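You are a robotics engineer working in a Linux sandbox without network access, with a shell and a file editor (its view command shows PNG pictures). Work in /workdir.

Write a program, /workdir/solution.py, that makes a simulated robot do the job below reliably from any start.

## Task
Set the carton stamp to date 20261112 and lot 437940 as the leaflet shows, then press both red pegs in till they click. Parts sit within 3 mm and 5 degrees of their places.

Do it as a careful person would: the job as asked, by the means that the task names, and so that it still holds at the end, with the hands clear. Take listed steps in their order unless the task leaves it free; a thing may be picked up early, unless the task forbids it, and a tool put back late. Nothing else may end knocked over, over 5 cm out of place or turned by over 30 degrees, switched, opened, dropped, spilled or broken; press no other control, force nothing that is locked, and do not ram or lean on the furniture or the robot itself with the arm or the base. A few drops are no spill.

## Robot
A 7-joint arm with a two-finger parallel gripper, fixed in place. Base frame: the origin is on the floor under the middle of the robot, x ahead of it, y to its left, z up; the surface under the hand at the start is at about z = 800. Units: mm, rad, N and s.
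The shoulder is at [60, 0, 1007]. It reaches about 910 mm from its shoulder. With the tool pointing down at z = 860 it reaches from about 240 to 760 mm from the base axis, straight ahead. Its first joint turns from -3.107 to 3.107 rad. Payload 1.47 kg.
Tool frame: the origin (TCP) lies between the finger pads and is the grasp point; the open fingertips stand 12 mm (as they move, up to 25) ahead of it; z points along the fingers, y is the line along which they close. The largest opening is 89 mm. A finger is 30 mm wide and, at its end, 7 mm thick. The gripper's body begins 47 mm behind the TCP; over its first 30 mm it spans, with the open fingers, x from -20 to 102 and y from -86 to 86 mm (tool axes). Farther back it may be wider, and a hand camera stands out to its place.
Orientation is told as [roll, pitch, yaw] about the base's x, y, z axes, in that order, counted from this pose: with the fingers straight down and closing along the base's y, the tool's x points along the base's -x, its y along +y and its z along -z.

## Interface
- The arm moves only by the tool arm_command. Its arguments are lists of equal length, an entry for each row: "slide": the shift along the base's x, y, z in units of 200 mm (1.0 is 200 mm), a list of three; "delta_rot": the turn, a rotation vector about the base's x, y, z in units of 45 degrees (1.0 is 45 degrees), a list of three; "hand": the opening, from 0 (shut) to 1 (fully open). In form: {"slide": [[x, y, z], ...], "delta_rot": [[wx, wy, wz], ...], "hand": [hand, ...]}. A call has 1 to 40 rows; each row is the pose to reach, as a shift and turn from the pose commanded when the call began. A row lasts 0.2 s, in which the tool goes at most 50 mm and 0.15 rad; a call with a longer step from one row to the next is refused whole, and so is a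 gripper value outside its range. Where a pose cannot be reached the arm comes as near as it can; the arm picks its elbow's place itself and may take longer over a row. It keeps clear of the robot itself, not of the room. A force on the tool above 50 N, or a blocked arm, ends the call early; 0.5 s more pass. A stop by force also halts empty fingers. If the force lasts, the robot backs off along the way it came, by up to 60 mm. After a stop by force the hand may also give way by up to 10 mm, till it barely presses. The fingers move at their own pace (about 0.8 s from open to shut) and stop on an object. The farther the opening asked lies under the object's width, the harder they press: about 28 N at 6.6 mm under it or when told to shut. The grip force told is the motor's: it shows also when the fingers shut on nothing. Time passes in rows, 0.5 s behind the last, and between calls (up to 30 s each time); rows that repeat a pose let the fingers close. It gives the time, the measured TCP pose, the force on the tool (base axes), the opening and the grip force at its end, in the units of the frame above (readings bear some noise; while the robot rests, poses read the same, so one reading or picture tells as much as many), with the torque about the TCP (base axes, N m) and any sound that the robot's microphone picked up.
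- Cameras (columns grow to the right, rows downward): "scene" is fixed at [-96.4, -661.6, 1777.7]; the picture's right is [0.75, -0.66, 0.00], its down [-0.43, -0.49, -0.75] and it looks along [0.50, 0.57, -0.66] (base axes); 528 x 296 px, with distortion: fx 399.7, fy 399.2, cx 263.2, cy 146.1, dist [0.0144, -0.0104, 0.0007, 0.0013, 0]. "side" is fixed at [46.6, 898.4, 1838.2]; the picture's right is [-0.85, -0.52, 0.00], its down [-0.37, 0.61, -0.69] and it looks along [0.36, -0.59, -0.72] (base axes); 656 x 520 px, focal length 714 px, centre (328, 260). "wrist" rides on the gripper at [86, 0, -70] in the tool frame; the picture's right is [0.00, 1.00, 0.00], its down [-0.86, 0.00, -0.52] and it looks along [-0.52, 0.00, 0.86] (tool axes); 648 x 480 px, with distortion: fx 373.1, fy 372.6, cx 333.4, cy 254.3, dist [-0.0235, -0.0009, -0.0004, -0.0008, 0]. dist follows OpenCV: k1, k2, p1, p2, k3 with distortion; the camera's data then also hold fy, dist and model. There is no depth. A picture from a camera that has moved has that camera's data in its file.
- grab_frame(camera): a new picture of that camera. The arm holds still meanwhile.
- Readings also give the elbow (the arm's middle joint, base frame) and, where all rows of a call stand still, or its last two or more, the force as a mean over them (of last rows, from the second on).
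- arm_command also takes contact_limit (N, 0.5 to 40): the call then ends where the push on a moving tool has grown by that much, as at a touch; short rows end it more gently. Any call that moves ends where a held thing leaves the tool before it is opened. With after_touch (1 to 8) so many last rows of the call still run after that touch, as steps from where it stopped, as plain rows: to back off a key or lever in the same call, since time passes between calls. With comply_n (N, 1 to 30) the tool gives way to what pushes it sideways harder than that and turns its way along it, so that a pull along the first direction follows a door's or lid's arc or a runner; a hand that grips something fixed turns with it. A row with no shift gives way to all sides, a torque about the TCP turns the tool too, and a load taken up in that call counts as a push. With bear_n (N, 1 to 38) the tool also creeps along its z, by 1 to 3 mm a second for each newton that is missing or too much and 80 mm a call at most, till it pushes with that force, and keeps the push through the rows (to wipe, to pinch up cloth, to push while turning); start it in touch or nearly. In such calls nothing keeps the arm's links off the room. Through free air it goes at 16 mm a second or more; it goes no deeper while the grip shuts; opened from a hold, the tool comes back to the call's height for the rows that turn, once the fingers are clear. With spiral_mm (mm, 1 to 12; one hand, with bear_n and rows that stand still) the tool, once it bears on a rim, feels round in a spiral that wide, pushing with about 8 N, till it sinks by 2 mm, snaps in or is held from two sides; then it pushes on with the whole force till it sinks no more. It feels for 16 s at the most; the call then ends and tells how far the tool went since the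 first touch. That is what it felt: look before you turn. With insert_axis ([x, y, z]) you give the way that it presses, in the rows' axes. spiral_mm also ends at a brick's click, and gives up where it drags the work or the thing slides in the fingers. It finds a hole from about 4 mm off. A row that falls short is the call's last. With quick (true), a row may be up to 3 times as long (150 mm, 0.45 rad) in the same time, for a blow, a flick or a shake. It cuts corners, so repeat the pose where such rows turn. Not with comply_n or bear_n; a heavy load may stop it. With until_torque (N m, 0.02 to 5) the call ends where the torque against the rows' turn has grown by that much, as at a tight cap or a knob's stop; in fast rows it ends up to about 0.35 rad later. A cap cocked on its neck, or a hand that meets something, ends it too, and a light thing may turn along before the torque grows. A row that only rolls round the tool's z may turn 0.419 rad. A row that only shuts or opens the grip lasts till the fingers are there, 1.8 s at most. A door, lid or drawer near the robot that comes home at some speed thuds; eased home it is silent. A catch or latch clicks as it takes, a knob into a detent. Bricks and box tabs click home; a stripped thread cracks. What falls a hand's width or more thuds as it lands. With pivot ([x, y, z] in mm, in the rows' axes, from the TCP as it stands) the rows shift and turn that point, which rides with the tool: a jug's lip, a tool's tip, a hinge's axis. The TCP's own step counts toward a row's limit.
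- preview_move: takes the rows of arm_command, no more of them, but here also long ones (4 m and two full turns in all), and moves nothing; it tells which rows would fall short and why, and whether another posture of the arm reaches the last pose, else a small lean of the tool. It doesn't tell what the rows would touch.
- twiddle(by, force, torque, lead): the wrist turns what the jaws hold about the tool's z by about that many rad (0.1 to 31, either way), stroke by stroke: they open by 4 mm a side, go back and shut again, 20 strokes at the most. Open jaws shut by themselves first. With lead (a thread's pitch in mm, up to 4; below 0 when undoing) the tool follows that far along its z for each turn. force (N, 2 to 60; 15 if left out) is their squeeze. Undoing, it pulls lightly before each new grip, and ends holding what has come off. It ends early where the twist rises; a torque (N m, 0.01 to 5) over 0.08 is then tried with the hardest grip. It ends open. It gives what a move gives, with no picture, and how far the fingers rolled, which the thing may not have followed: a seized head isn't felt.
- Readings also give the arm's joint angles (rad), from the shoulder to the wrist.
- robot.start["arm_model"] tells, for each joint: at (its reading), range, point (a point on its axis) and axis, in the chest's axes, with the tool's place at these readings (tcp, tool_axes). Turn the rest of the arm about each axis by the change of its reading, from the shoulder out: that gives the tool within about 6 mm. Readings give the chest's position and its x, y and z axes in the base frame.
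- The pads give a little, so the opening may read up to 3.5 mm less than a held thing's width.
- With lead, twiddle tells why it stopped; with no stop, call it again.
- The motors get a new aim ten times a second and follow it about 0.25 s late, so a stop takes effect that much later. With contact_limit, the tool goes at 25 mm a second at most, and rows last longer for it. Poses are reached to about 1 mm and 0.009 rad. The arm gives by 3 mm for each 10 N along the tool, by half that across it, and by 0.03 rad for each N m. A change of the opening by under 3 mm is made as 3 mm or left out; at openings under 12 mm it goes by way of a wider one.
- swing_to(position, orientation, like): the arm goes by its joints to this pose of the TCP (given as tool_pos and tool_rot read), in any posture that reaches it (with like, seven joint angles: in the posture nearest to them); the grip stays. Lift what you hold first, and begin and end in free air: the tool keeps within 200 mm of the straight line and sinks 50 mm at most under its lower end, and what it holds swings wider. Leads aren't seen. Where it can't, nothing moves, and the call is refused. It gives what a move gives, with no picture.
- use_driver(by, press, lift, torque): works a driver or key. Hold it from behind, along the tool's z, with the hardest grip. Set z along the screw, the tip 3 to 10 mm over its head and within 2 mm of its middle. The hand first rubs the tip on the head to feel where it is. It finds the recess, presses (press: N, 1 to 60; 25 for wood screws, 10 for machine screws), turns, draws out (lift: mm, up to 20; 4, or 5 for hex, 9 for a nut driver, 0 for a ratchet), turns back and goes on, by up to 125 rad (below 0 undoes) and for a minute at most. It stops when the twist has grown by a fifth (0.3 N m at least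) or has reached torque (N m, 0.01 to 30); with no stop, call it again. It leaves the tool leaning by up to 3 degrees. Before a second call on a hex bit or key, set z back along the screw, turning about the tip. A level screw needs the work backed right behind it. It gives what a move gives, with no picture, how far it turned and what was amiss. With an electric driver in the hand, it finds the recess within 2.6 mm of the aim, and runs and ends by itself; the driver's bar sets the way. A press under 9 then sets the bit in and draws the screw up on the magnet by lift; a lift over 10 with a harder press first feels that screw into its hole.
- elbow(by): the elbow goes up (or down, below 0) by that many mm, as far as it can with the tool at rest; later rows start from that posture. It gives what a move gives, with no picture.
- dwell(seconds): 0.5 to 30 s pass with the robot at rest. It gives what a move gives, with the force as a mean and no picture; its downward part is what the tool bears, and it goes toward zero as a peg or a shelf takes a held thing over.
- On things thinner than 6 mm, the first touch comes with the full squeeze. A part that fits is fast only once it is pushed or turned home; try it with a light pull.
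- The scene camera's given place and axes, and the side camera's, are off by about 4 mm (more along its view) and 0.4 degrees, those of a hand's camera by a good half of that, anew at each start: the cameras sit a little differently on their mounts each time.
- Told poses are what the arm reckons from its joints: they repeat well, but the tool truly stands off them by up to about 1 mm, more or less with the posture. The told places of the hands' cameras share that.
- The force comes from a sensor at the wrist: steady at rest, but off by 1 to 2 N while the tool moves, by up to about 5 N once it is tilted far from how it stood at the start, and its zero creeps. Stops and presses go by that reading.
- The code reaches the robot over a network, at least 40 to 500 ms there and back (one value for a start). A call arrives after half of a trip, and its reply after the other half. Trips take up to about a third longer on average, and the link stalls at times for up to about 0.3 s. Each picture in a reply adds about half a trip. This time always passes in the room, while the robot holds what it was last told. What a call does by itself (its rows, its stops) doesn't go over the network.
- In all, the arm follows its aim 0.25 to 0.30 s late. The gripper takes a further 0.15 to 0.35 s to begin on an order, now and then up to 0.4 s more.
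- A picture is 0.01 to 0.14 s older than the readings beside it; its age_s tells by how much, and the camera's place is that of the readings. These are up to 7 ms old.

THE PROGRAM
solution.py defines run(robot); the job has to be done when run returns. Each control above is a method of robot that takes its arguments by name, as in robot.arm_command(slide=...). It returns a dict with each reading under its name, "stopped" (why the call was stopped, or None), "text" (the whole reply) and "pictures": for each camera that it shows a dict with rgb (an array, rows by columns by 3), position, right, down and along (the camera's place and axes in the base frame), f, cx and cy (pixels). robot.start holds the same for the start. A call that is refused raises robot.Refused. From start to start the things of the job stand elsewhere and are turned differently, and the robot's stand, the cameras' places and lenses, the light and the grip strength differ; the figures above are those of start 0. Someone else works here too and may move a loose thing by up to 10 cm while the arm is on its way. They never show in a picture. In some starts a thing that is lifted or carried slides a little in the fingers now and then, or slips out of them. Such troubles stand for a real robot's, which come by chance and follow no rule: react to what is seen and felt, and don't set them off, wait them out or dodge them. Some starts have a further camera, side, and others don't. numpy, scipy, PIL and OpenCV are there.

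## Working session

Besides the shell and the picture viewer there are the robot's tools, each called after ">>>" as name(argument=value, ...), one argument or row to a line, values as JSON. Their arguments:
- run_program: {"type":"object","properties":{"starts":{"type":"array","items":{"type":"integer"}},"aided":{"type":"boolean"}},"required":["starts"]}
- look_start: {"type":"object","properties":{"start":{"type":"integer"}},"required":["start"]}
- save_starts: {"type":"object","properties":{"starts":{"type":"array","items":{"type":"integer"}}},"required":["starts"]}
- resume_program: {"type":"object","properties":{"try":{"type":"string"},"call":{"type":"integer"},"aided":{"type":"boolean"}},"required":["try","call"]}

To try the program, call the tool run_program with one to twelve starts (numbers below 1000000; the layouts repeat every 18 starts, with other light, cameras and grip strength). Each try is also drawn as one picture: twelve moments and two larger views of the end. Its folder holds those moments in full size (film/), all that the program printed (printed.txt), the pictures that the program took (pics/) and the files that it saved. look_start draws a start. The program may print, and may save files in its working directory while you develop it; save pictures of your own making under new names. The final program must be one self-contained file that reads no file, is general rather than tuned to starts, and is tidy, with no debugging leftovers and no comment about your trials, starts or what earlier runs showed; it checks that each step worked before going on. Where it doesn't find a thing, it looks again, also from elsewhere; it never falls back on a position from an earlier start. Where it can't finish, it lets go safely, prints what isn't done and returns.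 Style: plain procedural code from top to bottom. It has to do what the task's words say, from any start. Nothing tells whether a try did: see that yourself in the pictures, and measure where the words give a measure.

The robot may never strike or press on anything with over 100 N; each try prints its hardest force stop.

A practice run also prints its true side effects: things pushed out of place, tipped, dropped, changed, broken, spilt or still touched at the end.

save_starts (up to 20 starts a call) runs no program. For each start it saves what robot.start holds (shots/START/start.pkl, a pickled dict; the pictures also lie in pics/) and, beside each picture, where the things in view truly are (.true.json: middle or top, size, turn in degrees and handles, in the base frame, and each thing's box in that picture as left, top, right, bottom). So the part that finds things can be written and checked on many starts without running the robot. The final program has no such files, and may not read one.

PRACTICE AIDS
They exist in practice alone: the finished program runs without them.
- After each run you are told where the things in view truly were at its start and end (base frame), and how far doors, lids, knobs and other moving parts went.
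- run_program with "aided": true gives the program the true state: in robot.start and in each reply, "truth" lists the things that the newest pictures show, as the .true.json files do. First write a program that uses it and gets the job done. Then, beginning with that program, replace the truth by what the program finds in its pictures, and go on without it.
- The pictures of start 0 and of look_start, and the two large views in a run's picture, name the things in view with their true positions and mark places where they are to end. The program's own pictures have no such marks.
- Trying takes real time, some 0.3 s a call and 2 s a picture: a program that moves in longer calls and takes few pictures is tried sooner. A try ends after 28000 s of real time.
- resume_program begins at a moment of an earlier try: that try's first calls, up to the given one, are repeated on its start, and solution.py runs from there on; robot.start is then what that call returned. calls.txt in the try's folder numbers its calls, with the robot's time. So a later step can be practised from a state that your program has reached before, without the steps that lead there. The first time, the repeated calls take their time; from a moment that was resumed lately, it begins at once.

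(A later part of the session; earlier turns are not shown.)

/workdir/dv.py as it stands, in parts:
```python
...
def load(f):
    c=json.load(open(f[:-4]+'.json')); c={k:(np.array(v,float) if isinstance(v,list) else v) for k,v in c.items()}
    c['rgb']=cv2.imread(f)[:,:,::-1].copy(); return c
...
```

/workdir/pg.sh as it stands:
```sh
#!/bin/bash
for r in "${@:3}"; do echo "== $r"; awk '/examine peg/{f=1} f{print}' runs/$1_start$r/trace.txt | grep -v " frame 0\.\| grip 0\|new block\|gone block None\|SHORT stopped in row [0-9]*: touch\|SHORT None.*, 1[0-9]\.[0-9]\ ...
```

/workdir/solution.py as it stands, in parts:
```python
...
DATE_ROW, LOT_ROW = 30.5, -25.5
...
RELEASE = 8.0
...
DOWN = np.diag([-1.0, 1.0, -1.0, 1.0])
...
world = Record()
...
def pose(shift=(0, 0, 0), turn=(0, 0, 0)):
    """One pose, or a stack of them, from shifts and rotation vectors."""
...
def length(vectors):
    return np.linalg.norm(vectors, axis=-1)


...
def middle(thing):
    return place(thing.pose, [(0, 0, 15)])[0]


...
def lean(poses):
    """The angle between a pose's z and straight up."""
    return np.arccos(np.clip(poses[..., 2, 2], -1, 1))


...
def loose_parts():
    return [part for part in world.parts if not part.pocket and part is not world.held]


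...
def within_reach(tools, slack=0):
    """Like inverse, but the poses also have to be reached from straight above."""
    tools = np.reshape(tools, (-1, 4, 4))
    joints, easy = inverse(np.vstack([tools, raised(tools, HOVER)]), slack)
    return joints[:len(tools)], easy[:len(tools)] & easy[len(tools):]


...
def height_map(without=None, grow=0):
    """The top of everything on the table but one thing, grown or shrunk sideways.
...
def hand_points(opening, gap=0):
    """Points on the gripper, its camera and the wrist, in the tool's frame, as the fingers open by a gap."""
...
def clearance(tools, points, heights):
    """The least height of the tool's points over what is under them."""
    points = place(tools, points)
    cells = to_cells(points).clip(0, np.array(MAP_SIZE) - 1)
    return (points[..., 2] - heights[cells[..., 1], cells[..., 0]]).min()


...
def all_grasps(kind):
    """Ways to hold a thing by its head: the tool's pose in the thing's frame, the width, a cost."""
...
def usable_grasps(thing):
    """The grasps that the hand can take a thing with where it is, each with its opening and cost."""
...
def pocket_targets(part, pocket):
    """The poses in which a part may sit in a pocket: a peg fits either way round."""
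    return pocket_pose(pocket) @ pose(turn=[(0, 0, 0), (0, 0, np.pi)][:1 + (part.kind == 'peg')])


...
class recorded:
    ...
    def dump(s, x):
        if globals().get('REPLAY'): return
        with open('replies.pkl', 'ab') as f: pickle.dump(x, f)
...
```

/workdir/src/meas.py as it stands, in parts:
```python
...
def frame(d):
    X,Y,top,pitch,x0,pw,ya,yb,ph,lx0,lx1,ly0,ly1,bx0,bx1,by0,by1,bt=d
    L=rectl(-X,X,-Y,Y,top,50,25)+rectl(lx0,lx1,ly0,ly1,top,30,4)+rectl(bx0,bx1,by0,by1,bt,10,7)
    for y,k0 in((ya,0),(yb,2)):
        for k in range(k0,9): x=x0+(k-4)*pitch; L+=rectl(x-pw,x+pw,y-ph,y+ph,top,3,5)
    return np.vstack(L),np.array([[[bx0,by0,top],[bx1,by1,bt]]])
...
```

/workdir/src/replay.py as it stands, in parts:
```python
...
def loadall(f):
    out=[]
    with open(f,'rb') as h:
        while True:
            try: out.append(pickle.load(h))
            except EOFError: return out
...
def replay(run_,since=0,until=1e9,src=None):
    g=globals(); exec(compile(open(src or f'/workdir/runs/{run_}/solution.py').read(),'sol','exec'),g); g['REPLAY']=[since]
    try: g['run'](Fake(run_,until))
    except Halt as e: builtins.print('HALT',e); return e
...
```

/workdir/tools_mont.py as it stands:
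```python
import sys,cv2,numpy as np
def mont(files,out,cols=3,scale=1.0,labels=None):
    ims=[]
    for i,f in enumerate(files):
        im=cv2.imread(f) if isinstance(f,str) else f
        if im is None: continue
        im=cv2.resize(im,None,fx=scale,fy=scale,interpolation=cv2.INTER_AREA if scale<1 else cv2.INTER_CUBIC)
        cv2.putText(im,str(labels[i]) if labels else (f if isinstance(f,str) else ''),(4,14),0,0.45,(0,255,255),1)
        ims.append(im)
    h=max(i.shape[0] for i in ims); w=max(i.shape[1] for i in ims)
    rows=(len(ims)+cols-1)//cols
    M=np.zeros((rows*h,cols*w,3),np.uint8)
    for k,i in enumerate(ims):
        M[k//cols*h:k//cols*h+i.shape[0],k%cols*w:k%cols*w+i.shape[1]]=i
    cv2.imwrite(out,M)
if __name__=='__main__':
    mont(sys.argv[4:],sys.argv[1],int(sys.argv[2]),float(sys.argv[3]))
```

```bash
cd /workdir && ./pg.sh 013 34 7 10 12 15 16 | cut -c1-210
```

```text
== 7
528s L88 examine peg None [738. -54. 814.]
541s L92 identify peg None 0.0 [0.63 0.62 0.34 0.3 0.26] [740.6 -55.3 810.1] [-1. -0.01 -0.02]
547s L93 take peg 0.65 True [-0.1 -0.6 0. ] [740. -56. 810.] lean 61 open 41
568s L95 S:the force on the tool changed by as much as was asked; the commanded pose now lies on the row's line,
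568s L95 down [-0.2 -0.1 0.4] [0.5, -0.2, 0.0] lean 30 0
574s L96 take peg 0.73 True [-0.6 -0.2 0. ] [709. 50. 815.] lean 0 open 41
593s L98 S:the force on the tool changed by as much as was asked; the commanded pose now lies on the row's line,
593s L98 in (30.5, 8) [-0.2 -0.3 18.2] [-0.2 0.5 10.1] [0.6, -0.6, 0.3] lean 0 ["stopped in row 7: the force on 
595s L98 bear [ 0. 0.6 10. ] [-4.0, 0.3, 8.4] 
612s L98 spiral [ 0.1 -1.1 4.2] [2.8, -1.4, 8.9] 
618s L99 sits 0.69 [-0.1 0.1 4.5] 0.5
631s L100 press [ 2.6 -0.7 -1.1] 4.2 [-0.6, 0.3, 20.0] [] (6)
632s L100 press [ 1.1 -0.4 -5.1] 4.2 [-2.7, 0.5, 21.0] ['heard: snap']
638s L100 examine peg None [ 472. -228. 814.]
650s L104 identify peg None 0.0 [0.73 0.72 0.39 0.33 0.23] [ 473.7 -225.5 810.4] [-1. 0.02 -0.02]
655s L105 take peg 0.0 True [0. 0. 0.] [ 474. -226. 810.] lean 61 open 41
655s L105 examine peg None [ 474. -226. 810.]
664s L109 identify peg None 0.0 [0.67 0.67 0.39 0.27 0.22] [ 473.7 -226. 810.3] [-1. 0.01 -0.03]
672s L110 take peg 0.0 True [0. 0. 0.] [ 474. -226. 810.] lean 61 open 41
672s L110 examine peg None [ 474. -226. 810.]
681s L114 identify peg None 0.0 [0.69 0.69 0.4 0.32 0.22] [ 473.7 -226. 810.4] [-1. 0.01 -0.03]
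689s L115 take peg 0.0 True [0. 0. 0.] [ 474. -226. 810.] lean 61 open 41
689s L115 examine peg None [ 474. -226. 810.]
699s L119 identify peg None 0.0 [0.68 0.67 0.39 0.34 0.23] [ 473.8 -225.8 810.2] [-1. 0. -0.02]
706s L120 take peg 0.0 True [0. 0. 0.] [ 474. -226. 810.] lean 61 open 41
706s L120 examine peg None [ 474. -226. 810.]
716s L124 identify peg None 0.0 [0.68 0.67 0.44 0.28 0.24] [ 473.7 -225.9 810.3] [-1. 0.01 -0.03]
723s L125 take peg 0.0 True [0. 0. 0.] [ 474. -226. 810.] lean 62 open 41
723s L125 examine peg None [ 474. -226. 810.]
733s L129 identify peg None 0.0 [0.7 0.7 0.4 0.33 0.23] [ 473.8 -225.9 810.3] [-1. 0. -0.02]
740s L130 take peg 0.0 True [0. 0. 0.] [ 474. -226. 810.] lean 61 open 41
740s L130 examine peg None [ 474. -226. 810.]
750s L134 identify peg None 0.0 [0.69 0.69 0.37 0.33 0.23] [ 473.8 -225.8 810.3] [-1. 0.01 -0.02]
757s L135 take peg 0.0 True [0. 0. 0.] [ 474. -226. 810.] lean 61 open 41
== 10
547s L87 examine peg None [772. -78. 814.]
560s L91 identify peg None 0.0 [0.5 0.49 0.36 0.36 0.34] [772.4 -77.2 810.6] [-1. 0.01 -0.01]
563s L92 take peg 0.66 True [-0.1 -0.7 0. ] [772. -78. 811.] lean 10 open 41
579s L94 S:the force on the tool changed by as much as was asked; the commanded pose now lies on the row's line,
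579s L94 down [0.6 0.3 0.3] [0.0, -0.1, 1.1] lean 10 90
591s L95 take peg 0.51 True [ 0. -0.6 0. ] [561. -70. 810.] lean 60 open 41
608s L97 down [ 0.4 -0.1 -0.1] [-1.4, 0.3, 3.2] lean 30 0
614s L98 take peg 0.73 True [-0.9 -0.4 0. ] [560. -70. 815.] lean 0 open 33
629s L100 down [ 0.8 -0. -0.1] [-0.2, -0.2, 2.7] lean 0 0
634s L101 take peg 0.75 True [-0.1 -0.2 0. ] [561. -70. 815.] lean 0 open 33
648s L103 S:the force on the tool changed by as much as was asked; the commanded pose now lies on the row's line
648s L103 down [ 0.4 -0.2 -0.3] [-0.5, 0.1, 0.4] lean 0 0
652s L104 take peg 0.7 True [ 0.2 -0.3 0. ] [561. -71. 815.] lean 0 open 33
664s L106 down [0.2 0.2 0.1] [-1.8, 0.5, 3.7] lean 0 0
668s L107 take peg 0.73 True [ 0.2 -0.7 0. ] [530. -70. 815.] lean 0 open 33
683s L109 S:the force on the tool changed by as much as was asked; the commanded pose now lies on the row's line
683s L109 down [ 0.5 0.1 -0.4] [-0.6, -0.4, 1.0] lean 0 0
688s L110 take peg 0.67 True [-0. -0.9 0. ] [530. -71. 815.] lean 1 open 33
699s L112 down [ 0.2 0. -0.2] [-0.8, 0.2, 1.8] lean 0 0
704s L113 take peg 0.72 True [ 0. -0.1 0. ] [590. -70. 815.] lean 0 open 33
718s L115 down [ 0. -0.3 -0.3] [-1.0, -0.7, 3.0] lean 0 0
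722s L116 take peg 0.74 True [ 0.1 -0.9 0. ] [ 590. -101. 815.] lean 0 open 33
737s L118 down [ 0.6 -0.6 -0.4] [-0.6, -0.1, 2.9] lean 0 0
741s L119 take peg 0.72 True [-0.2 -0. 0. ] [ 560. -101. 815.] lean 0 open 33
755s L121 down [ 0.3 0.2 -0.1] [0.5, -0.1, 2.6] lean 0 0
760s L122 take peg 0.7 True [ 0. -0.6 0. ] [ 560. -100. 815.] lean 0 open 33
774s L124 down [ 0.5 0. -0.2] [-0.7, -0.2, 2.8] lean 0 0
778s L125 take peg 0.73 True [ 0.4 -0.6 0. ] [591. -70. 815.] lean 0 open 33
792s L127 down [ 0.4 0.3 -0.5] [-1.3, 0.2, 4.0] lean 0 0
797s L128 take peg 0.73 True [ 0.2 -0.5 0. ] [561. -70. 815.] lean 0 open 33
809s L130 down [ 0.7 -0.2 -0.3] [-1.2, 0.2, 3.4] lean 0 0
814s L131 take peg 0.7 True [0.4 0.2 0. ] [ 591. -100. 815.] lean 0 open 33
825s L133 down [ 0.8 -0.1 -0.5] [0.1, 0.1, 3.3] lean 0 0
830s L134 take peg 0.71 True [ 0.1 -0.4 0. ] [ 531. -100. 815.] lean 0 open 33
== 12
598s L97 examine peg None [536. 94. 814.]
612s L101 identify peg None 0.0 [0.69 0.69 0.42 0.39 0.24] [533.7 96.1 810.2] [-1. 0. 0.04]
617s L102 take peg 0.84 True [-0.3 -0.5 0. ] [533. 96. 810.] lean 2 open 41
633s L104 S:the force on the tool changed by as much as was asked; the commanded pose now lies on the row's line
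633s L104 down [ 0.7 -0.5 0.5] [-0.4, 0.2, 0.2] lean 0 90
644s L105 take peg 0.65 True [0.2 1.4 0. ] [591. -9. 810.] lean 60 open 41
663s L107 S:the force on the tool changed by as much as was asked; the commanded pose now lies on the row's line
663s L107 down [ 0.4 -0. 0.1] [-1.0, 0.1, 0.7] lean 30 0
668s L108 take peg 0.76 True [-0.1 1.1 0. ] [590. 21. 815.] lean 0 open 41
686s L110 S:the force on the tool changed by as much as was asked; the commanded pose now lies on the row's line
686s L110 in (30.5, 8) [ 0.4 -0. 18.1] [-0.5 0.2 9.1] [-0.8, 0.2, 1.2] lean 0 ["stopped in row 8: the force on t
688s L110 bear [-0.3 0.7 7.7] [-2.2, 0.8, 7.5] 
693s L111 sits 0.29 [ 0.1 -0.4 6. ] 1.0
706s L114 sits 0.41 [0.9 0.4 6.5] 1.1
728s L115 press [ 0.4 -0.8 -0.7] 6.0 [-22.8, 2.8, 38.9] [] (13)
730s L115 SHORT None [ 0.2 0.3 -15.3] [-10.9, 1.5, 20.4] [-0.126, 0.723, 0.01, 1.319, 0.012, 0.922, -0.077]
751s L116 press [-0.3 0. -1. ] 6.0 [-23.8, 2.5, 36.9] [] (12)
752s L116 SHORT None [ 0.1 0. -14.7] [-12.9, 1.2, 20.0] [-0.119, 0.719, 0.005, 1.326, 0.007, 0.916, -0.072]
== 15
439s L77 examine peg None [693. -91. 814.]
452s L81 identify peg None 0.0 [0.61 0.6 0.37 0.37 0.31] [696.5 -92.3 810.1] [-1. -0.01 -0.03]
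457s L82 take peg 0.74 True [ 0.1 -0.4 0. ] [696. -93. 810.] lean 2 open 41
478s L84 S:the force on the tool changed by as much as was asked; the commanded pose now lies on the row's line,
478s L84 down [0.4 0.4 0.4] [0.3, 0.0, 0.9] lean 0 90
490s L85 take peg 0.58 True [-0.3 0.9 0. ] [ 470. -309. 810.] lean 60 open 41
506s L87 down [ 0.6 0.4 -0.1] [-1.1, 0.7, 2.5] lean 30 0
512s L88 take peg 0.79 True [-0.4 -0.1 0. ] [ 470. -250. 815.] lean 0 open 41
532s L90 S:the force on the tool changed by as much as was asked; the commanded pose now lies on the row's line,
532s L90 in (30.5, 8) [-0. 0.5 18.1] [-0.2 0.8 8.6] [-0.1, 0.2, 1.0] lean 0 ["stopped in row 7: the force on the
534s L90 bear [-0.3 0.9 7.8] [-1.8, 0.0, 8.1] 
538s L91 sits 0.32 [ 0.1 -0.4 5.9] 0.6
546s L94 sits 0.38 [-0.2 0.7 4. ] 1.1
546s L94 examine peg None [598. -79. 824.]
559s L98 identify peg None 0.0 [0.69 0.35 0.33 0.3 0.27] [595.4 -78.6 825.8] [-0.01 0.41 0.91]
559s L98 BLOCKED None [595. -79. 826.]
559s L98 examine peg None [595. -79. 826.]
574s L102 identify peg None 0.0 [0.68 0.33 0.32 0.3 0.28] [595.5 -78.7 826. ] [-0. 0.41 0.91]
574s L102 BLOCKED None [595. -79. 826.]
574s L102 examine peg None [595. -79. 826.]
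589s L106 identify peg None 0.0 [0.65 0.32 0.32 0.3 0.3 ] [595.7 -78.8 826.1] [-0. -0.41 0.91]
589s L106 BLOCKED None [596. -79. 826.]
589s L106 examine peg None [596. -79. 826.]
603s L110 identify peg None 0.0 [0.69 0.31 0.3 0.3 0.28] [595.5 -78.5 826.2] [-0.01 0.4 0.91]
603s L110 BLOCKED None [596. -78. 826.]
603s L110 examine peg None [596. -78. 826.]
618s L114 identify peg None 0.0 [0.65 0.32 0.29 0.28 0.27] [595.5 -78.6 825.8] [ 0. -0.41 0.91]
618s L114 BLOCKED None [596. -79. 826.]
618s L114 examine peg None [596. -79. 826.]
632s L118 identify peg None 0.0 [0.7 0.32 0.3 0.3 0.3 ] [595.5 -78.5 825.7] [0.01 0.42 0.91]
632s L118 BLOCKED None [596. -78. 826.]
632s L118 examine peg None [596. -78. 826.]
647s L122 identify peg None 0.0 [0.71 0.32 0.32 0.31 0.27] [595.8 -78.7 826. ] [-0.01 0.41 0.91]
647s L122 BLOCKED None [596. -79. 826.]
== 16
473s L79 examine peg None [473. -58. 814.]
487s L83 identify peg None 0.0 [0.55 0.55 0.37 0.34 0.17] [473.1 -54.2 810.4] [-1. 0.01 0.01]
493s L84 take peg 0.68 True [-0.1 -0.8 0. ] [473. -55. 810.] lean 60 open 41
507s L86 SLID 0.48 [-1.3 0.1 3.5] [-0. 13.6 0. ]
510s L86 S:the held thing left the tool; the commanded pose is now the measured one [-0.5 -0.9 27. ] [-0.2, 0.3,
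510s L86 down [-0.5 -0.9 25. ] [-0.2, 0.3, 0.7] lean 30 0
510s L86 LOST None [499. -81. 858.] stopped in row 1: the held thing left the tool; the commanded pose is now th
522s L89 new peg [501. -68. 814.] 364
522s L89 examine peg None [501. -68. 814.]
535s L93 frame lost 0.37
546s L96 find_frame [629. -61.] 5.42 3
546s L96 identify peg None 0.0 [0.51 0.51 0.31 0.19 0.18] [501.4 -69.8 810.4] [-1. -0.01 -0.02]
554s L97 take peg 0.57 True [0.2 0.3 0. ] [502. -70. 810.] lean 61 open 41
575s L99 S:the force on the tool changed by as much as was asked; the commanded pose now lies on the row's line,
575s L99 down [ 0.1 -0.3 1.2] [0.0, 0.5, 0.8] lean 30 0
580s L100 take peg 0.73 True [ 0.1 -0.6 0. ] [ 500. -101. 815.] lean 0 open 41
599s L102 S:the force on the tool changed by as much as was asked; the commanded pose now lies on the row's line
599s L102 in (30.5, 8) [-0.3 0.1 18.1] [-0.3 0.4 9.4] [-0.1, 0.7, 0.5] lean 0 ["stopped in row 7: the force on t
602s L102 bear [-0.1 0.5 7.5] [-2.2, 2.0, 7.8] 
607s L103 sits 0.31 [-0.1 -0.1 6.1] 0.9
615s L106 sits 0.36 [-0.8 0.3 6.1] 1.0
615s L106 examine peg None [ 658. -156. 826.]
629s L110 identify peg None 0.0 [0.62 0.34 0.32 0.32 0.31] [ 654.9 -155.8 826.5] [-0. -0.42 0.91]
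629s L110 BLOCKED None [ 655. -156. 826.]
629s L110 examine peg None [ 655. -156. 826.]
644s L114 identify peg None 0.0 [0.32 0.29 0.26 0.24 0.22] [ 654.9 -154.1 827.2] [-0.27 0.42 0.87]
644s L114 not identified peg [ 655. -156. 826.]
644s L114 examine peg None [ 528. -194. 814.]
659s L118 frame lost 0.41
669s L121 find_frame [629. -60.] 5.39 3
669s L121 identify peg None 0.0 [0.5 0.49 0.3 0.25 0.2 ] [ 528.2 -195.4 810.2] [-1. -0.02 -0.02]
674s L122 take peg 0.7 True [-0.5 0.5 0. ] [ 528. -195. 810.] lean 1 open 41
693s L124 S:the force on the tool changed by as much as was asked; the commanded pose now lies on the row's line
693s L124 down [0.2 0.2 0.5] [0.1, 0.0, 0.1] lean 0 90
```

```bash
cd /workdir && sed -n 355,440p src/p1.py
```

```text
    if not visible.any():
        return np.zeros((0, 3)), np.zeros((0, 2)), np.zeros(0), np.zeros(0)
    pixels, along = pixels[visible], along[visible] / length(along[visible])[:, None]
    normal = along[:, ::-1] * (-1, 1)
    offsets = np.arange(-reach - 1, reach + 1.01, 0.5)
    profile = 0.0
    for side in (-1.2, 0, 1.2):
        grid = pixels[:, None] + offsets[:, None] * normal[:, None] + side * along[:, None]
        profile = profile + cv2.remap(view.rgb, grid.astype(np.float32), None, cv2.INTER_LINEAR) / 3
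    slope = length(profile[:, 2:] - profile[:, :-2])
    offsets = offsets[2:-2]
    peaks = (slope[:, 1:-1] >= slope[:, 2:]) & (slope[:, 1:-1] > slope[:, :-2])
    best = (peaks * np.sqrt(slope[:, 1:-1]) * np.exp(-(offsets / reach) ** 2)).argmax(1)
    rows = np.arange(len(best))
    before, at, after = slope[rows, best], slope[rows, best + 1], slope[rows, best + 2]
    found = offsets[best] + 0.25 * np.clip((before - after) / (before - 2 * at + after - 1e-6), -1, 1)
    strength = peaks[rows, best] * np.clip((at - 3) / 10, 0, 1)
    return edges[visible, :3], normal, (normal * pixels).sum(1) + found, strength


def refine(thing, views, spread, reaches, axes=np.eye(4), calibrate=False):
    """Fits a thing's edges to the views and returns the share of them that is found there.

    spread tells how far the pose may be off along and about the given axes. With
    calibrate, the wrist camera's seat on its mount is fitted too.
    """
    pivot = pose(middle(thing)) @ pose(-axes[:3, 3]) @ axes
    relative = np.linalg.inv(pivot) @ thing.pose
    error = world.camera_error
    spread = np.r_[spread, np.array([3, 3, 3, 0.01, 0.01, 0.01]) * calibrate]
    free = np.diag(spread)[spread > 0]
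    state = np.zeros(len(free))

    def misses(state):
        change = state @ free
        thing.pose = pivot @ pose(change[:3], change[3:6]) @ relative
        world.camera_error = error @ pose(change[6:9], change[9:])
        return np.concatenate([(project(view, place(thing.pose, points)) * normal).sum(1) - target
                               for view, (points, normal, target, _) in zip(views, found)])

    for reach in reaches:
        found = [find_edges(view, thing, reach) for view in views]
        strength = np.concatenate([edges[3] for edges in found])
        now = misses(state)
        slopes = np.stack([(misses(state + 0.01 * step) - now) / 0.01 for step in np.eye(len(state))], 1)
        change = np.zeros(len(state))
        for _ in range(5):
            weight = 0.5 * strength / (1 + ((now + slopes @ change) / (0.2 + reach / 4)) ** 2)
            change = -np.linalg.solve(slopes.T * weight @ slopes + np.eye(len(state)), slopes.T * weight @ now + state)
        state = state + change
        now = misses(state)
    return (strength * (abs(now) < 0.9)).sum() / max(len(now), 20)


# ---------------------------------------------------------------- reading digits

def digit_templates():
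    """Each digit's face at every 10 degrees, as normalised rows over a 35 mm square."""
    grid = np.stack(np.meshgrid(np.arange(35) - 17.0, np.arange(35) - 17.0), -1)
    faces, masks = [], []
    for digit in DIGITS:
        face = np.ones((500, 500), np.float32)
        for index, outline in enumerate(outlines(digit)):
            cv2.fillPoly(face, [np.round(outline * 10 + 250).astype(np.int32)], float(index > 1))
        face = cv2.GaussianBlur(face, (0, 0), 8)
        for angle in np.radians(np.arange(0, 360, 10)):
            local = grid @ pose(turn=(0, 0, angle))[:2, :2]
            mask = (abs(local) < (9, 13.5)).all(-1).ravel()
            values = cv2.remap(face, (local * 10 + 250).astype(np.float32), None, cv2.INTER_LINEAR).ravel()
            values = (values - values[mask].mean()) * mask
            faces.append(values / length(values))
            masks.append(mask)
    return np.array(faces, np.float32), np.array(masks[:36], np.float32)


def match_digits(windows):
    """Correlation of 35 mm windows with every digit at every angle."""
    faces, masks = world.templates
    windows = windows.reshape(len(windows), -1).astype(np.float32)
    count = masks.sum(1)
    spread = np.sqrt(np.maximum(windows ** 2 @ masks.T - (windows @ masks.T) ** 2 / count, 25 * count))
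    return (windows @ faces.T).reshape(-1, 10, 36) / spread[:, None]


def standing_blocks(view):
    """Black digits that face up in a view, as (digit, yaw, middle of the face); the red ones are feet."""
```

```bash
cd /workdir && cat src/dbg.py build.py pm.py src/replay.py src/t13.py; for s in 15 16; do grep -n "hardest\|stops so far" runs/013_start$s/trace.txt | cut -c1-260 | head -3; done
```

```text
import builtins, time, pickle
CAP = [1300]
def log(*a):
    line = f"{world.reply['clock']:.0f}s L{getattr(world, 'looks', 0)} " + ' '.join(str(x) for x in a)
    if globals().get('REPLAY'): return builtins.print(line[:200]) if world.reply['clock'] >= REPLAY[0] else None
    with open('trace.txt', 'a') as f: f.write(line + '\n')
def print(*a):
    if a[0] in ('find_frame', 'leaflet', 'carton', 'board', 'gone', 'identify'): log(*a)
    else: builtins.print(*a)
def extra_text():
    keys = ('clock', 'tool_', 'force', 'torque', 'grip_', 'grasp_', 'joint', 'elbow', 'chest')
    return [l for l in world.reply['text'].split('\n') if not l.startswith(keys)]
def keep(tag, **k):
    if globals().get('REPLAY'): return
    with open('keep.pkl', 'ab') as f: pickle.dump(dict(k, tag=tag, look=world.looks, error=world.camera_error, frame=world.frame.pose, cream=world.cream, width=world.reply['grip_width']), f)
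class recorded:
    def __init__(s, robot):
        s.robot, s.start, s.Refused = robot, robot.start, robot.Refused
        s.dump(dict(robot.start))
    def dump(s, x):
        if globals().get('REPLAY'): return
        with open('replies.pkl', 'ab') as f: pickle.dump(x, f)
    def __getattr__(s, name):
        def call(**k):
            if world.reply['clock'] > CAP[0] and not world.held:
                CAP[0] = 1e9
                raise Stuck('debug time cap')
            r = getattr(s.robot, name)(**k)
            s.dump((name, k, {key: ({c: {a: b for a, b in p.items() if a != 'rgb'} for c, p in v.items()} if key == 'pictures' else v) for key, v in r.items()}))
            return r
        return call
import sys,re
s=''.join(open(f'/workdir/src/{f}.py').read() for f in ('p1','p2','p3'))
if 'final' in sys.argv: s=''.join(l for l in s.splitlines(True) if not l.rstrip().endswith('#D'))
else: s+=open('/workdir/src/dbg.py').read()
open('/workdir/solution.py','w').write(s); compile(s,'s','exec'); print(len(s.splitlines()),'lines')
import sys,glob
from tools_mont import mont
fs=sorted(glob.glob(f'/workdir/runs/{sys.argv[1]}/pics/*wrist.png'),key=lambda f:int(f.split('/')[-1].split('_')[0]))
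idx=[]
for a in sys.argv[4:]:
    idx+= list(range(int(a.split('-')[0]),int(a.split('-')[-1])+1))
idx=[i for i in idx if i<len(fs)]
mont([fs[i] for i in idx],'/workdir/view/a.png',int(sys.argv[2]),float(sys.argv[3]),[f'L{i}' for i in idx])
"""exec this; replay(run, since, until) reruns the program on recorded replies till it diverges or the clock passes until."""
import sys,os,glob,pickle; sys.path.insert(0,'/workdir')
os.environ['OMP_NUM_THREADS']='1'; os.environ['OPENBLAS_NUM_THREADS']='1'
import cv2, numpy as np
from tools_mont import mont
def loadall(f):
    out=[]
    with open(f,'rb') as h:
        while True:
            try: out.append(pickle.load(h))
            except EOFError: return out
def pics(run): return sorted(glob.glob(f'/workdir/runs/{run}/pics/*wrist.png'),key=lambda f:int(f.split('/')[-1].split('_')[0]))
class Halt(BaseException): pass
class Fake:
    class Refused(Exception): pass
    def __init__(s,run,until):
        L=loadall(f'/workdir/runs/{run}/replies.pkl'); s.start=L[0]; s.L=L[1:]; s.p=pics(run)[1:]; s.until=until
    def __getattr__(s,name):
        def call(**k):
            if not s.L: raise Halt('end')
            n,k0,r=s.L.pop(0)
            if n!=name: raise Halt(f'diverged at {r.get("clock")}: {name} vs {n}')
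            if name=='grab_frame': r['pictures']['wrist']['rgb']=cv2.imread(s.p.pop(0))[:,:,::-1].copy()
            elif r['clock']>s.until: raise Halt('until')
            return r
        return call
def replay(run_,since=0,until=1e9,src=None):
    g=globals(); exec(compile(open(src or f'/workdir/runs/{run_}/solution.py').read(),'sol','exec'),g); g['REPLAY']=[since]
    try: g['run'](Fake(run_,until))
    except Halt as e: builtins.print('HALT',e); return e
def overlay(v,ths,s=1,crop=None,half=60):
    im=cv2.resize(v.rgb,None,fx=s,fy=s,interpolation=cv2.INTER_CUBIC)
    for t in ths:
        if t.known:
            P=place(t.pose,model_edges(t.kind,t.digit)[:,:3]); uv=project(v,P[~hidden(v,P)])
            for u in uv: cv2.circle(im,tuple(np.round((u+.5)*s-.5).astype(int).tolist()),1 if s>2 else 0,(0,255,0),-1)
        else:
            u=project(v,middle(t)); cv2.circle(im,tuple(np.round(u*s).astype(int).tolist()),20*s,(255,0,255),1)
    if crop is not None:
        h=half*s; c=(project(v,np.array(crop,float))*s).astype(int).clip(h,np.array(im.shape[1::-1])-h); im=im[c[1]-h:c[1]+h,c[0]-h:c[0]+h]
    return np.ascontiguousarray(im[:,:,::-1])
exec(open('/workdir/src/replay.py').read())
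e=replay(sys.argv[1],1e9,float(sys.argv[2]))
print=builtins.print
p=[q for q in world.parts if q.kind=='peg' and q.sure][0]
print(middle(p),p.pose.round(2), world.held is p)
world.held=None
G=usable_grasps(p); D=lambda T:round(np.degrees(lean(T@DOWN)))
from collections import Counter
print(len(G),Counter((D(p.pose@g.pose),D(g.pose),g.lengthwise) for g in G))
T,c=resting_places(p); print(len(T),T[::24,:2,3])
up=T[np.array(c)<9]
for g in G:
    if D(g.pose)<64:
        tools=up@g.pose; j,e=within_reach(tools,HOVER); h=height_map(p)
        cl=np.array([clearance(t,hand_points(g.width,RELEASE),h) for t in tools])
        print(D(p.pose@g.pose),D(g.pose),e.sum(),(cl>.3).sum(),(e&(cl>.3)).sum(),cl.max().round(1))
pickle.dump({k:v for k,v in vars(world).items() if k not in('robot',)},open('/tmp/w_'+sys.argv[1]+'.pkl','wb'))
179:745s L130 in (30.5, 8) [ 1.   5.2 28. ] [ 1.   5.7 28.3] [-1.4, 0.3, 0.4] lean 0 ['stops so far: 1, the hardest at 73 N', "stopped in row 3: the force on the tool changed by as much as was asked; the commanded pose now lies on the row's line, as far along 
180:748s L130 bear [ 1.2  6.3 28. ] [-4.3, 1.2, 8.0] ['mean force: [-4.09, 0.97, 7.08]', 'stops so far: 1, the hardest at 73 N']
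181:765s L130 spiral [-0.2  4.8 27.9] [-0.9, 2.6, 6.1] ['mean force: [-2.38, -0.08, 7.27]', 'the tool went since the first touch: [-1.7, 1.3, -0.1]', 'stops so far: 1, the hardest at 73 N']
```

```bash
cd /workdir && python3 pm.py 013_start4 3 0.8 85 88 89 && cp view/a.png view/b.png && ls runs/013_start4/pics | sed -n 85,95p
```

```text
169_wrist.json
169_wrist.png
177_wrist.json
177_wrist.png
179_wrist.json
179_wrist.png
184_wrist.json
184_wrist.png
187_wrist.json
187_wrist.png
194_wrist.json
```

View /workdir/view/b.png

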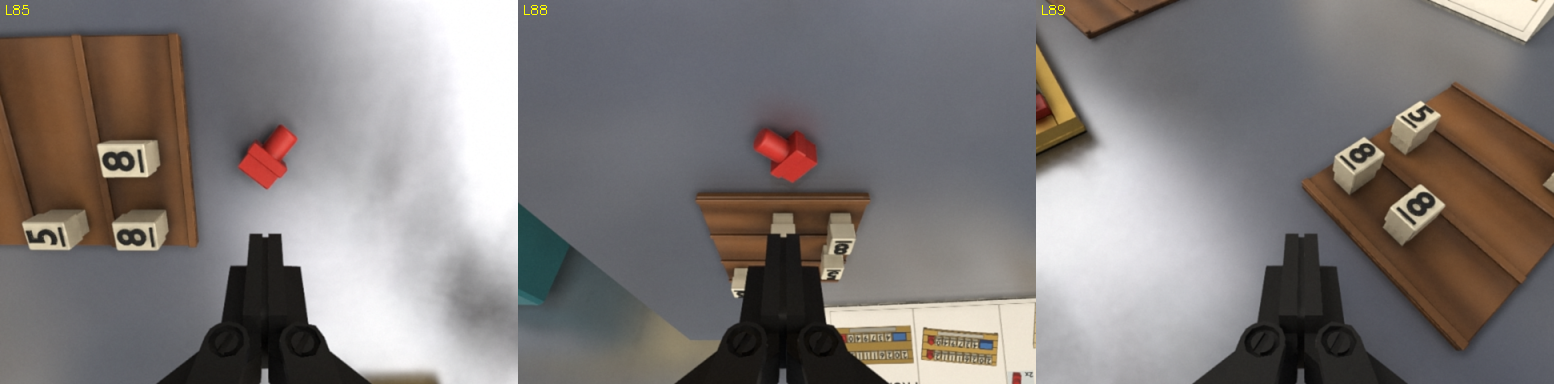

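```bash
cd /workdir && sed -n 168,179p runs/013_start15/trace.txt | cut -c1-200; cat rp.py; grep -n "hardest" runs/013_start16/trace.txt runs/013_start16/printed.txt | cut -c1-200 | head -3; tail -22 runs/013_start16/trace.txt | cut -c1-180
```

```text
691s L134 BLOCKED None [596. -79. 826.]
691s L134 examine peg None [596. -79. 826.]
706s L138 identify peg None 0.0 [0.69 0.32 0.3  0.29 0.27] [595.4 -78.6 825.8] [ 0.01 -0.4   0.92]
706s L138 BLOCKED None [595. -79. 826.]
706s L138 examine peg None [595. -79. 826.]
721s L142 identify peg None 0.0 [0.7  0.33 0.31 0.29 0.27] [595.5 -78.5 825.7] [0.   0.41 0.91]
721s L142 BLOCKED None [595. -78. 826.]
721s L142 examine peg None [595. -78. 826.]
736s L146 identify peg None 0.0 [0.69 0.35 0.32 0.29 0.27] [595.7 -78.5 825.9] [ 0.01 -0.41  0.91]
736s L146 BLOCKED None [596. -79. 826.]
736s L146 examine peg None [596. -79. 826.]
750s L150 identify peg None 0.0 [0.67 0.32 0.3  0.28 0.26] [595.5 -78.7 825.9] [-0.   -0.4   0.91]
import sys,numpy as np
from src.replay import loadall
L=loadall(f'/workdir/runs/{sys.argv[1]}/replies.pkl')[1:]; t0,t1=map(float,sys.argv[2:4]); n=0
for i,(name,k,r) in enumerate(L):
    n+=name=='grab_frame'
    if t0<=r.get('clock',-1)<=t1:
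        s=f"rows {len(k['slide'])} last {(np.array(k['slide'][-1])*200).round(1)} {({a:b for a,b in k.items() if a not in('slide','delta_rot','hand')})}" if name=='arm_command' else np.round(k['position']) if name=='swing_to' else f'L{n}'
        print(i+1,r['clock'],name[:5],s,r.get('tool_pos'),np.degrees(r.get('tool_rot',[0]*3)).round(),'F',r.get('force'),'w',r.get('grip_width'),'el',r.get('elbow'),(r.get('stopped') or '')[:60])
runs/013_start16/trace.txt:179:745s L130 in (30.5, 8) [ 1.   5.2 28. ] [ 1.   5.7 28.3] [-1.4, 0.3, 0.4] lean 0 ['stops so far: 1, the hardest at 73 N', "stopped in row 3: the force on the tool change
runs/013_start16/trace.txt:180:748s L130 bear [ 1.2  6.3 28. ] [-4.3, 1.2, 8.0] ['mean force: [-4.09, 0.97, 7.08]', 'stops so far: 1, the hardest at 73 N']
runs/013_start16/trace.txt:181:765s L130 spiral [-0.2  4.8 27.9] [-0.9, 2.6, 6.1] ['mean force: [-2.38, -0.08, 7.27]', 'the tool went since the first touch: [-1.7, 1.3, -0.1]', 'stops so far: 1, the h
1155s L187 press [ 0.3 -2.4  4.1] 2.1 [-5.5, -1.8, 13.3] ['stops so far: 2, the hardest at 73 N']
1156s L187 press [ 0.5 -2.3  4. ] 2.1 [-6.9, -1.8, 19.3] ['stops so far: 2, the hardest at 73 N']
1157s L187 press [ 0.5 -2.3  4. ] 2.1 [-9.9, -0.9, 24.4] ['stops so far: 2, the hardest at 73 N']
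1158s L187 press [ 0.5 -2.3  4. ] 2.1 [-12.2, -1.1, 30.1] ['stops so far: 2, the hardest at 73 N']
1160s L187 press [ 0.6 -2.3  3.9] 2.1 [-14.6, -1.7, 33.6] ['stops so far: 2, the hardest at 73 N']
1161s L187 press [ 0.7 -2.3  3.9] 2.1 [-16.5, -1.2, 36.6] ['stops so far: 2, the hardest at 73 N']
1162s L187 press [ 0.7 -2.2  3.9] 2.1 [-17.0, -1.8, 39.2] ['stops so far: 2, the hardest at 73 N']
1163s L187 press [ 0.7 -2.2  3.9] 2.1 [-16.8, -2.9, 40.2] ['stops so far: 2, the hardest at 73 N']
1164s L187 SHORT None [  0.4   1.2 -15.5] [-4.2, -5.5, 15.7] [-0.264, 0.398, -0.017, 1.787, -0.005, 0.953, 1.307]
1166s L187 SHORT None [-0.5  3.1 -5.9] [-1.6, -3.1, 8.3] [-0.262, 0.394, -0.016, 1.787, -0.002, 0.958, 1.309]
1174s L188 press [ 0.  -1.   4.9] 2.1 [-2.5, -0.4, 5.2] ['stops so far: 2, the hardest at 73 N']
1176s L188 press [-0.1 -1.5  4.7] 2.1 [-2.9, -1.2, 9.2] ['stops so far: 2, the hardest at 73 N']
1177s L188 press [ 0.2 -2.9  4.4] 2.1 [-6.1, -1.9, 14.1] ['stops so far: 2, the hardest at 73 N']
1178s L188 press [ 0.1 -3.2  4.4] 2.1 [-6.8, -3.2, 18.3] ['stops so far: 2, the hardest at 73 N']
1179s L188 press [ 0.  -3.8  4.2] 2.1 [-10.9, -4.1, 24.5] ['stops so far: 2, the hardest at 73 N']
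1180s L188 press [ 0.1 -4.   4.1] 2.1 [-13.3, -5.4, 29.2] ['stops so far: 2, the hardest at 73 N']
1181s L188 press [ 0.1 -3.9  4.1] 2.1 [-14.0, -7.2, 33.0] ['stops so far: 2, the hardest at 73 N']
1182s L188 press [ 0.2 -3.8  4.1] 2.1 [-15.6, -8.2, 34.7] ['stops so far: 2, the hardest at 73 N']
1184s L188 press [ 0.2 -3.5  4.2] 2.1 [-15.2, -9.9, 36.9] ['stops so far: 2, the hardest at 73 N']
1185s L188 press [ 0.  -2.9  4.2] 2.1 [-17.6, -10.9, 40.3] ['stops so far: 2, the hardest at 73 N']
1186s L188 SHORT None [  0.5   5.  -15.1] [-6.8, -8.5, 17.8] [-0.244, 0.387, -0.031, 1.799, 0.0, 0.942, 1.309]
1187s L188 SHORT None [ 0.1  4.3 -7.2] [-0.5, -5.3, 7.0] [-0.243, 0.386, -0.028, 1.803, 0.003, 0.944, 1.309]
```

```bash
cd /workdir && cat > src/t19.py <<'EOF'
exec(open('/workdir/src/replay.py').read())
e=replay(sys.argv[1],1e9,float(sys.argv[2]))
print=builtins.print
pickle.dump({k:v for k,v in vars(world).items() if k not in('robot',)},open('/tmp/w_'+sys.argv[1]+'.pkl','wb'))
EOF
(python3 src/t19.py 013_start10 612 & python3 src/t19.py 013_start6 662; wait) 2>&1 | tail -3
cat > src/t20.py <<'EOF'
import sys,pickle,builtins
exec(open('/workdir/solution.py').read()); REPLAY=[0]
vars(world).update(pickle.load(open('/tmp/w_'+sys.argv[1]+'.pkl','rb'))); world.grasps={}; world.hands={}
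print=builtins.print
D=lambda T:round(np.degrees(lean(T@DOWN)))
p=[q for q in loose_parts() if q.kind=='peg' and q.sure][0]
print(middle(p),p.pose.round(2),world.frame.pose.round(2))
for pocket in ((DATE_ROW,8),(LOT_ROW,8)):
    T=pocket_targets(p,pocket); print(T[0,:3,3].round(), length(T[0,:2,3]-world.shoulder[:2]))
    G=[g for g in all_grasps('peg') if g.lengthwise and D(g.pose)<45]
    U=[g for g in usable_grasps(p) if g.lengthwise]
    print('usable',len(U),sorted({D(g.pose) for g in U}))
    h=height_map(p)
    from collections import Counter
    C=Counter()
    for g in G:
        for t in T:
            C[(D(g.pose),bool(within_reach(t@g.pose,-3)[1][0]),bool(within_reach(t@g.pose,3)[1][0]),bool(clearance(t@g.pose,hand_points(g.width,RELEASE),h)>0.3))]+=1
    print(sorted(C.items()))
EOF
python3 src/t20.py 013_start10; python3 src/t20.py 013_start6 | head -9
```

```text
HALT until
HALT until
[560.44010079 -69.98999367 814.99997729] [[ 8.6000e-01 -5.0000e-01 -0.0000e+00  5.6046e+02]
 [ 5.0000e-01  8.6000e-01 -0.0000e+00 -6.9980e+01]
 [ 0.0000e+00 -0.0000e+00  1.0000e+00  8.0000e+02]
 [ 0.0000e+00  0.0000e+00  0.0000e+00  1.0000e+00]] [[ 1.0000e+00  4.0000e-02  0.0000e+00  6.8357e+02]
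 [-4.0000e-02  1.0000e+00  0.0000e+00  5.9230e+01]
 [ 0.0000e+00  0.0000e+00  1.0000e+00  8.0000e+02]
 [ 0.0000e+00  0.0000e+00  0.0000e+00  1.0000e+00]]
[781.  86. 805.] 725.8738053164177
usable 269 [0, 10, 20, 30, 40, 50, 60]
[((0, False, False, False), 68), ((0, False, False, True), 4), ((10, False, False, False), 108), ((10, True, True, False), 36), ((20, False, False, False), 108), ((20, True, True, False), 36), ((30, False, False, False), 114), ((30, False, True, False), 38), ((40, False, False, False), 152)]
[778.  30. 805.] 719.21520367632
usable 269 [0, 10, 20, 30, 40, 50, 60]
[((0, False, False, False), 68), ((0, False, False, True), 4), ((10, False, False, False), 108), ((10, True, True, False), 36), ((20, False, False, False), 108), ((20, True, True, False), 36), ((30, False, False, False), 138), ((30, False, True, False), 14), ((40, False, False, False), 152)]Traceback (most recent call last):
  File "/workdir/src/t20.py", line 6, in <module>
    p=[q for q in loose_parts() if q.kind=='peg' and q.sure][0]
      ~~~~~~~~~~~~~~~~~~~~~~~~~~~~~~~~~~~~~~~~~~~~~~~~~~~~~~^^^
IndexError: list index out of range
```

```bash
cd /workdir && python3 - <<'EOF'
from src.replay import loadall
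import glob,collections
C=collections.Counter()
for f in glob.glob('runs/01[23]_start*/replies.pkl'):
    for x in loadall(f)[1:]:
        r=x[2]
        for l in r['text'].split('\n'):
            if l.startswith('heard'): C[l]+=1; last=r
print(C); print({k:v for k,v in last.items() if k!='text'})
EOF
python3 rp.py 013_start4 492 521 | cut -c1-190; python3 rp.py 013_start7 620 636 | cut -c1-190
```

```text
Counter({'heard: snap': 15, 'heard: pop': 1})
{'stopped': None, 'clock': 856.0, 'tool_pos': [587.2, -29.3, 869.6], 'tool_rot': [-0.016, 0.0, 1.571], 'force': [-4.5, 0.8, 18.8], 'torque': [0.01, 0.11, 0.01], 'grip_width': 0.0, 'grasp_force': 22.3, 'joint angles': [-0.061, 0.295, 0.005, 1.963, 0.0, 0.869, 1.517], 'elbow': [195.0, -8.1, 1272.2], "joints allow a turn about the tool's z of": [1.571, -5.236], 'chest position': [-0.5, 0.2, 1006.9], 'chest axes': [[1.0, 0.0, 0.0006], [0.0, 1.0, -0.0001], [-0.0006, 0.0001, 1.0]], 'heard': 'snap', 'pictures': {}}
314 492.5 arm_c rows 8 last [ -0.4   0.  -19.8] {'contact_limit': 6} [401.3, -57.6, 856.7] [-0.  0. 90.] F [0.3, 1.7, 1.7] w 28.0 el [40.9, 5.0, 1304.1] stopped in row 6: the force on the to
315 495.0 arm_c rows 9 last [0 0 0] {'bear_n': 8, 'insert_axis': [0, 0, -1]} [402.0, -57.6, 855.2] [ 0.  0. 90.] F [-0.9, 2.6, 7.2] w 28.0 el [43.9, 4.0, 1304.1] 
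316 502.2 arm_c rows 2 last [0 0 0] {'bear_n': 8, 'insert_axis': [0, 0, -1], 'spiral_mm': 2} [401.9, -57.1, 852.0] [-0.  0. 91.] F [-0.2, 1.2, 1.3] w 28.0 el [45.9, 4.0, 1304.2] stopped in r
317 503.3 arm_c rows 1 last [0 0 0] {} [401.9, -57.1, 851.9] [-0.  0. 91.] F [-0.5, 0.4, 0.6] w 36.1 el [45.9, 4.0, 1304.2] 
318 505.0 arm_c rows 5 last [ 0.  0. 52.] {} [401.7, -57.3, 903.8] [-0.  0. 91.] F [-0.5, 0.5, 0.5] w 36.1 el [13.1, 9.9, 1301.1] 
320 506.8 arm_c rows 1 last [0 0 0] {} [401.7, -57.3, 903.5] [-0.  0. 91.] F [-0.6, 0.6, 0.5] w 0.0 el [14.0, 10.0, 1301.2] 
321 507.8 swing [401. -53. 905.] [401.8, -52.3, 904.9] [ 0. -0. 90.] F [-0.6, 0.4, 0.5] w 0.0 el [13.0, 10.0, 1301.1] 
323 509.6 arm_c rows 4 last [ -0.5   0.4 -24.5] {} [400.7, -52.3, 881.1] [ 0. -0. 90.] F [-0.7, 0.5, 0.6] w 0.0 el [25.9, 7.9, 1303.1] 
324 510.7 arm_c rows 2 last [ 0.   0.  -3.5] {} [401.0, -52.5, 877.5] [ 0. -0. 90.] F [-0.5, 0.4, 0.7] w 0.0 el [28.0, 8.1, 1303.1] 
325 511.8 arm_c rows 2 last [ 0.   0.  -3.5] {} [401.2, -52.3, 875.1] [ 0.  0. 90.] F [-0.5, 0.6, 3.1] w 0.0 el [29.9, 8.1, 1302.8] 
326 512.9 arm_c rows 2 last [ 0.   0.  -3.5] {} [401.6, -52.6, 875.0] [-0.  0. 90.] F [-1.7, 1.4, 9.2] w 0.0 el [29.0, 7.9, 1303.1] 
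327 514.1 arm_c rows 2 last [ 0.   0.  -3.5] {} [402.5, -52.3, 874.3] [-0.  0. 90.] F [-3.0, 0.7, 15.9] w 0.0 el [29.9, 8.1, 1303.0] 
328 515.2 arm_c rows 2 last [-0.2  0.  -3.5] {} [403.0, -52.4, 874.1] [-0.  0. 90.] F [-4.6, 1.6, 20.6] w 0.0 el [31.0, 7.0, 1302.9] 
329 516.3 arm_c rows 2 last [-0.5  0.  -3.5] {} [404.5, -52.7, 873.1] [-1.  0. 90.] F [-3.4, 2.4, 24.5] w 0.0 el [31.8, 6.9, 1303.0] 
330 517.4 arm_c rows 2 last [-1.4  0.  -3.5] {} [404.6, -52.7, 873.0] [-1.  0. 90.] F [-4.9, 1.9, 32.5] w 0.0 el [31.0, 7.2, 1303.2] 
331 518.7 arm_c rows 2 last [-1.4  0.  -2.8] {} [401.5, -52.2, 869.1] [-1.  0. 90.] F [-1.8, -0.1, 2.8] w 0.0 el [32.0, 7.0, 1302.9] stopped in row 2: the force on the tool passed its limit 
332 520.4 arm_c rows 5 last [ 0.  0. 52.] {} [401.9, -52.6, 920.8] [-1.  0. 90.] F [-0.6, 0.4, 0.6] w 0.0 el [3.1, 13.0, 1299.0] 
374 620.2 arm_c rows 1 last [0 0 0] {} [610.4, -86.5, 900.3] [-1.  1. 90.] F [1.1, -0.7, -0.8] w 0.0 el [215.0, 27.0, 1260.0] 
375 621.8 swing [614. -83. 904.] [614.5, -82.7, 904.9] [-0.  0. 92.] F [0.7, -0.4, -0.5] w 0.0 el [209.1, -24.1, 1264.1] 
377 624.0 arm_c rows 4 last [ -0.7  -0.1 -25.9] {} [613.7, -82.7, 878.7] [ 0.  0. 92.] F [0.9, -0.1, -0.1] w 0.0 el [216.8, -23.9, 1258.0] 
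378 625.1 arm_c rows 2 last [ 0.   0.  -3.5] {} [613.7, -82.5, 874.8] [ 0.  0. 92.] F [0.8, -1.0, 0.0] w 0.0 el [219.1, -23.9, 1258.1] 
379 626.2 arm_c rows 2 last [ 0.   0.  -3.5] {} [614.4, -82.4, 874.6] [-0.  0. 92.] F [0.7, 0.3, 3.9] w 0.0 el [219.1, -23.9, 1258.1] 
380 627.4 arm_c rows 2 last [ 0.   0.  -3.5] {} [615.2, -82.5, 874.5] [-0.  0. 92.] F [-0.3, -0.7, 8.0] w 0.0 el [219.0, -24.0, 1257.0] 
381 628.6 arm_c rows 2 last [-0.2  0.  -3.5] {} [616.1, -82.8, 874.4] [-0.  0. 92.] F [-2.1, -0.4, 13.9] w 0.0 el [219.0, -24.0, 1257.0] 
382 629.7 arm_c rows 2 last [-0.7  0.  -3.5] {} [616.5, -83.0, 874.1] [-1.  0. 92.] F [-1.1, -0.3, 16.9] w 0.0 el [219.0, -24.0, 1257.0] 
383 630.8 arm_c rows 2 last [-1.   0.  -3.5] {} [616.5, -83.1, 873.2] [-1.  0. 92.] F [-0.6, 0.3, 20.0] w 0.0 el [219.2, -24.0, 1258.1] 
384 632.0 arm_c rows 2 last [-1.   0.  -3.5] {} [615.0, -82.8, 869.2] [-1.  0. 92.] F [-2.7, 0.5, 21.0] w 0.0 el [219.2, -24.1, 1256.9] 
385 633.1 arm_c rows 2 last [0.  0.  8.4] {} [615.0, -82.8, 869.3] [-1.  0. 92.] F [5.0, -0.7, 7.2] w 0.0 el [219.2, -24.1, 1256.9] 
386 634.0 arm_c rows 1 last [0.  0.  2.9] {} [613.4, -82.5, 869.4] [-0.  0. 92.] F [3.7, -0.8, 4.1] w 0.0 el [219.1, -24.1, 1257.9] 
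387 634.9 arm_c rows 1 last [0.  0.  1.7] {} [612.5, -82.6, 869.6] [-0.  0. 92.] F [3.0, -0.7, 3.4] w 0.0 el [217.9, -24.1, 1258.2] 
388 635.9 arm_c rows 1 last [0.  0.  1.4] {} [610.9, -82.8, 869.5] [ 0.  0. 92.] F [2.0, -0.1, 2.0] w 0.0 el [217.9, -24.1, 1258.2] 
```

```bash
cd /workdir && python3 - <<'EOF'
from src.replay import loadall
import glob,collections
for f in sorted(glob.glob('runs/01[23]_start*/replies.pkl')):
    L=loadall(f)[1:]
    for i,x in enumerate(L):
        r=x[2]
        if r.get('heard'): print(f[5:16],r['clock'],r['heard'],x[0],{k:v for k,v in x[1].items() if k not in('slide','delta_rot','hand')},r['force'],'prev',L[i-1][2].get('force'),r['tool_pos'][2],r['grip_width'],(r['stopped'] or '')[:50])
EOF
```

```text
012_start0/ 723.9 snap arm_command {} [-5.7, 0.5, 28.1] prev [-4.0, 0.0, 28.1] 869.4 0.0 
012_start1/ 621.6 snap arm_command {} [-4.2, -1.1, 22.0] prev [-0.7, -0.6, 21.4] 869.0 0.0 
012_start13 594.6 snap arm_command {} [-3.3, -1.0, 19.3] prev [-2.8, -0.8, 19.0] 869.2 0.0 
012_start14 861.5 snap arm_command {} [-0.3, 0.8, 0.5] prev [-2.5, 1.1, 15.4] 869.1 0.0 stopped in row 2: the force on the tool passed its
012_start17 651.1 snap arm_command {} [-1.7, -3.3, 22.0] prev [-1.3, -1.2, 21.6] 868.6 0.0 
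012_start2/ 816.9 snap arm_command {} [-8.0, 6.6, 27.8] prev [-4.7, 2.7, 25.2] 869.4 0.0 
012_start5/ 565.2 snap arm_command {} [-0.4, 0.5, 19.5] prev [-0.7, 0.4, 21.3] 869.1 0.0 
012_start8/ 701.9 snap arm_command {} [1.5, 0.4, 15.8] prev [-0.6, -0.4, 15.5] 869.4 0.0 
012_start9/ 615.6 snap arm_command {} [-4.1, -4.2, 22.1] prev [-3.6, -3.0, 22.6] 868.9 0.0 
013_start11 856.0 snap arm_command {} [-4.5, 0.8, 18.8] prev [-2.1, -0.1, 18.8] 869.6 0.0 
013_start16 820.1 snap arm_command {} [3.2, 0.6, 26.8] prev None 886.1 28.0 
013_start16 1039.7 pop arm_command {} [-0.1, 0.0, -0.4] prev [-1.5, 5.9, -14.7] 898.2 28.0 
013_start3/ 519.5 snap arm_command {} [-2.5, -0.4, 21.7] prev [-0.7, 0.4, 22.8] 869.7 0.0 
013_start4/ 518.7 snap arm_command {} [-1.8, -0.1, 2.8] prev [-4.9, 1.9, 32.5] 869.1 0.0 stopped in row 2: the force on the tool passed its
013_start6/ 639.6 snap arm_command {} [2.9, 2.7, 18.3] prev [1.6, 1.3, 15.0] 870.9 0.0 
013_start7/ 632.0 snap arm_command {} [-2.7, 0.5, 21.0] prev [-0.6, 0.3, 20.0] 869.2 0.0 
```

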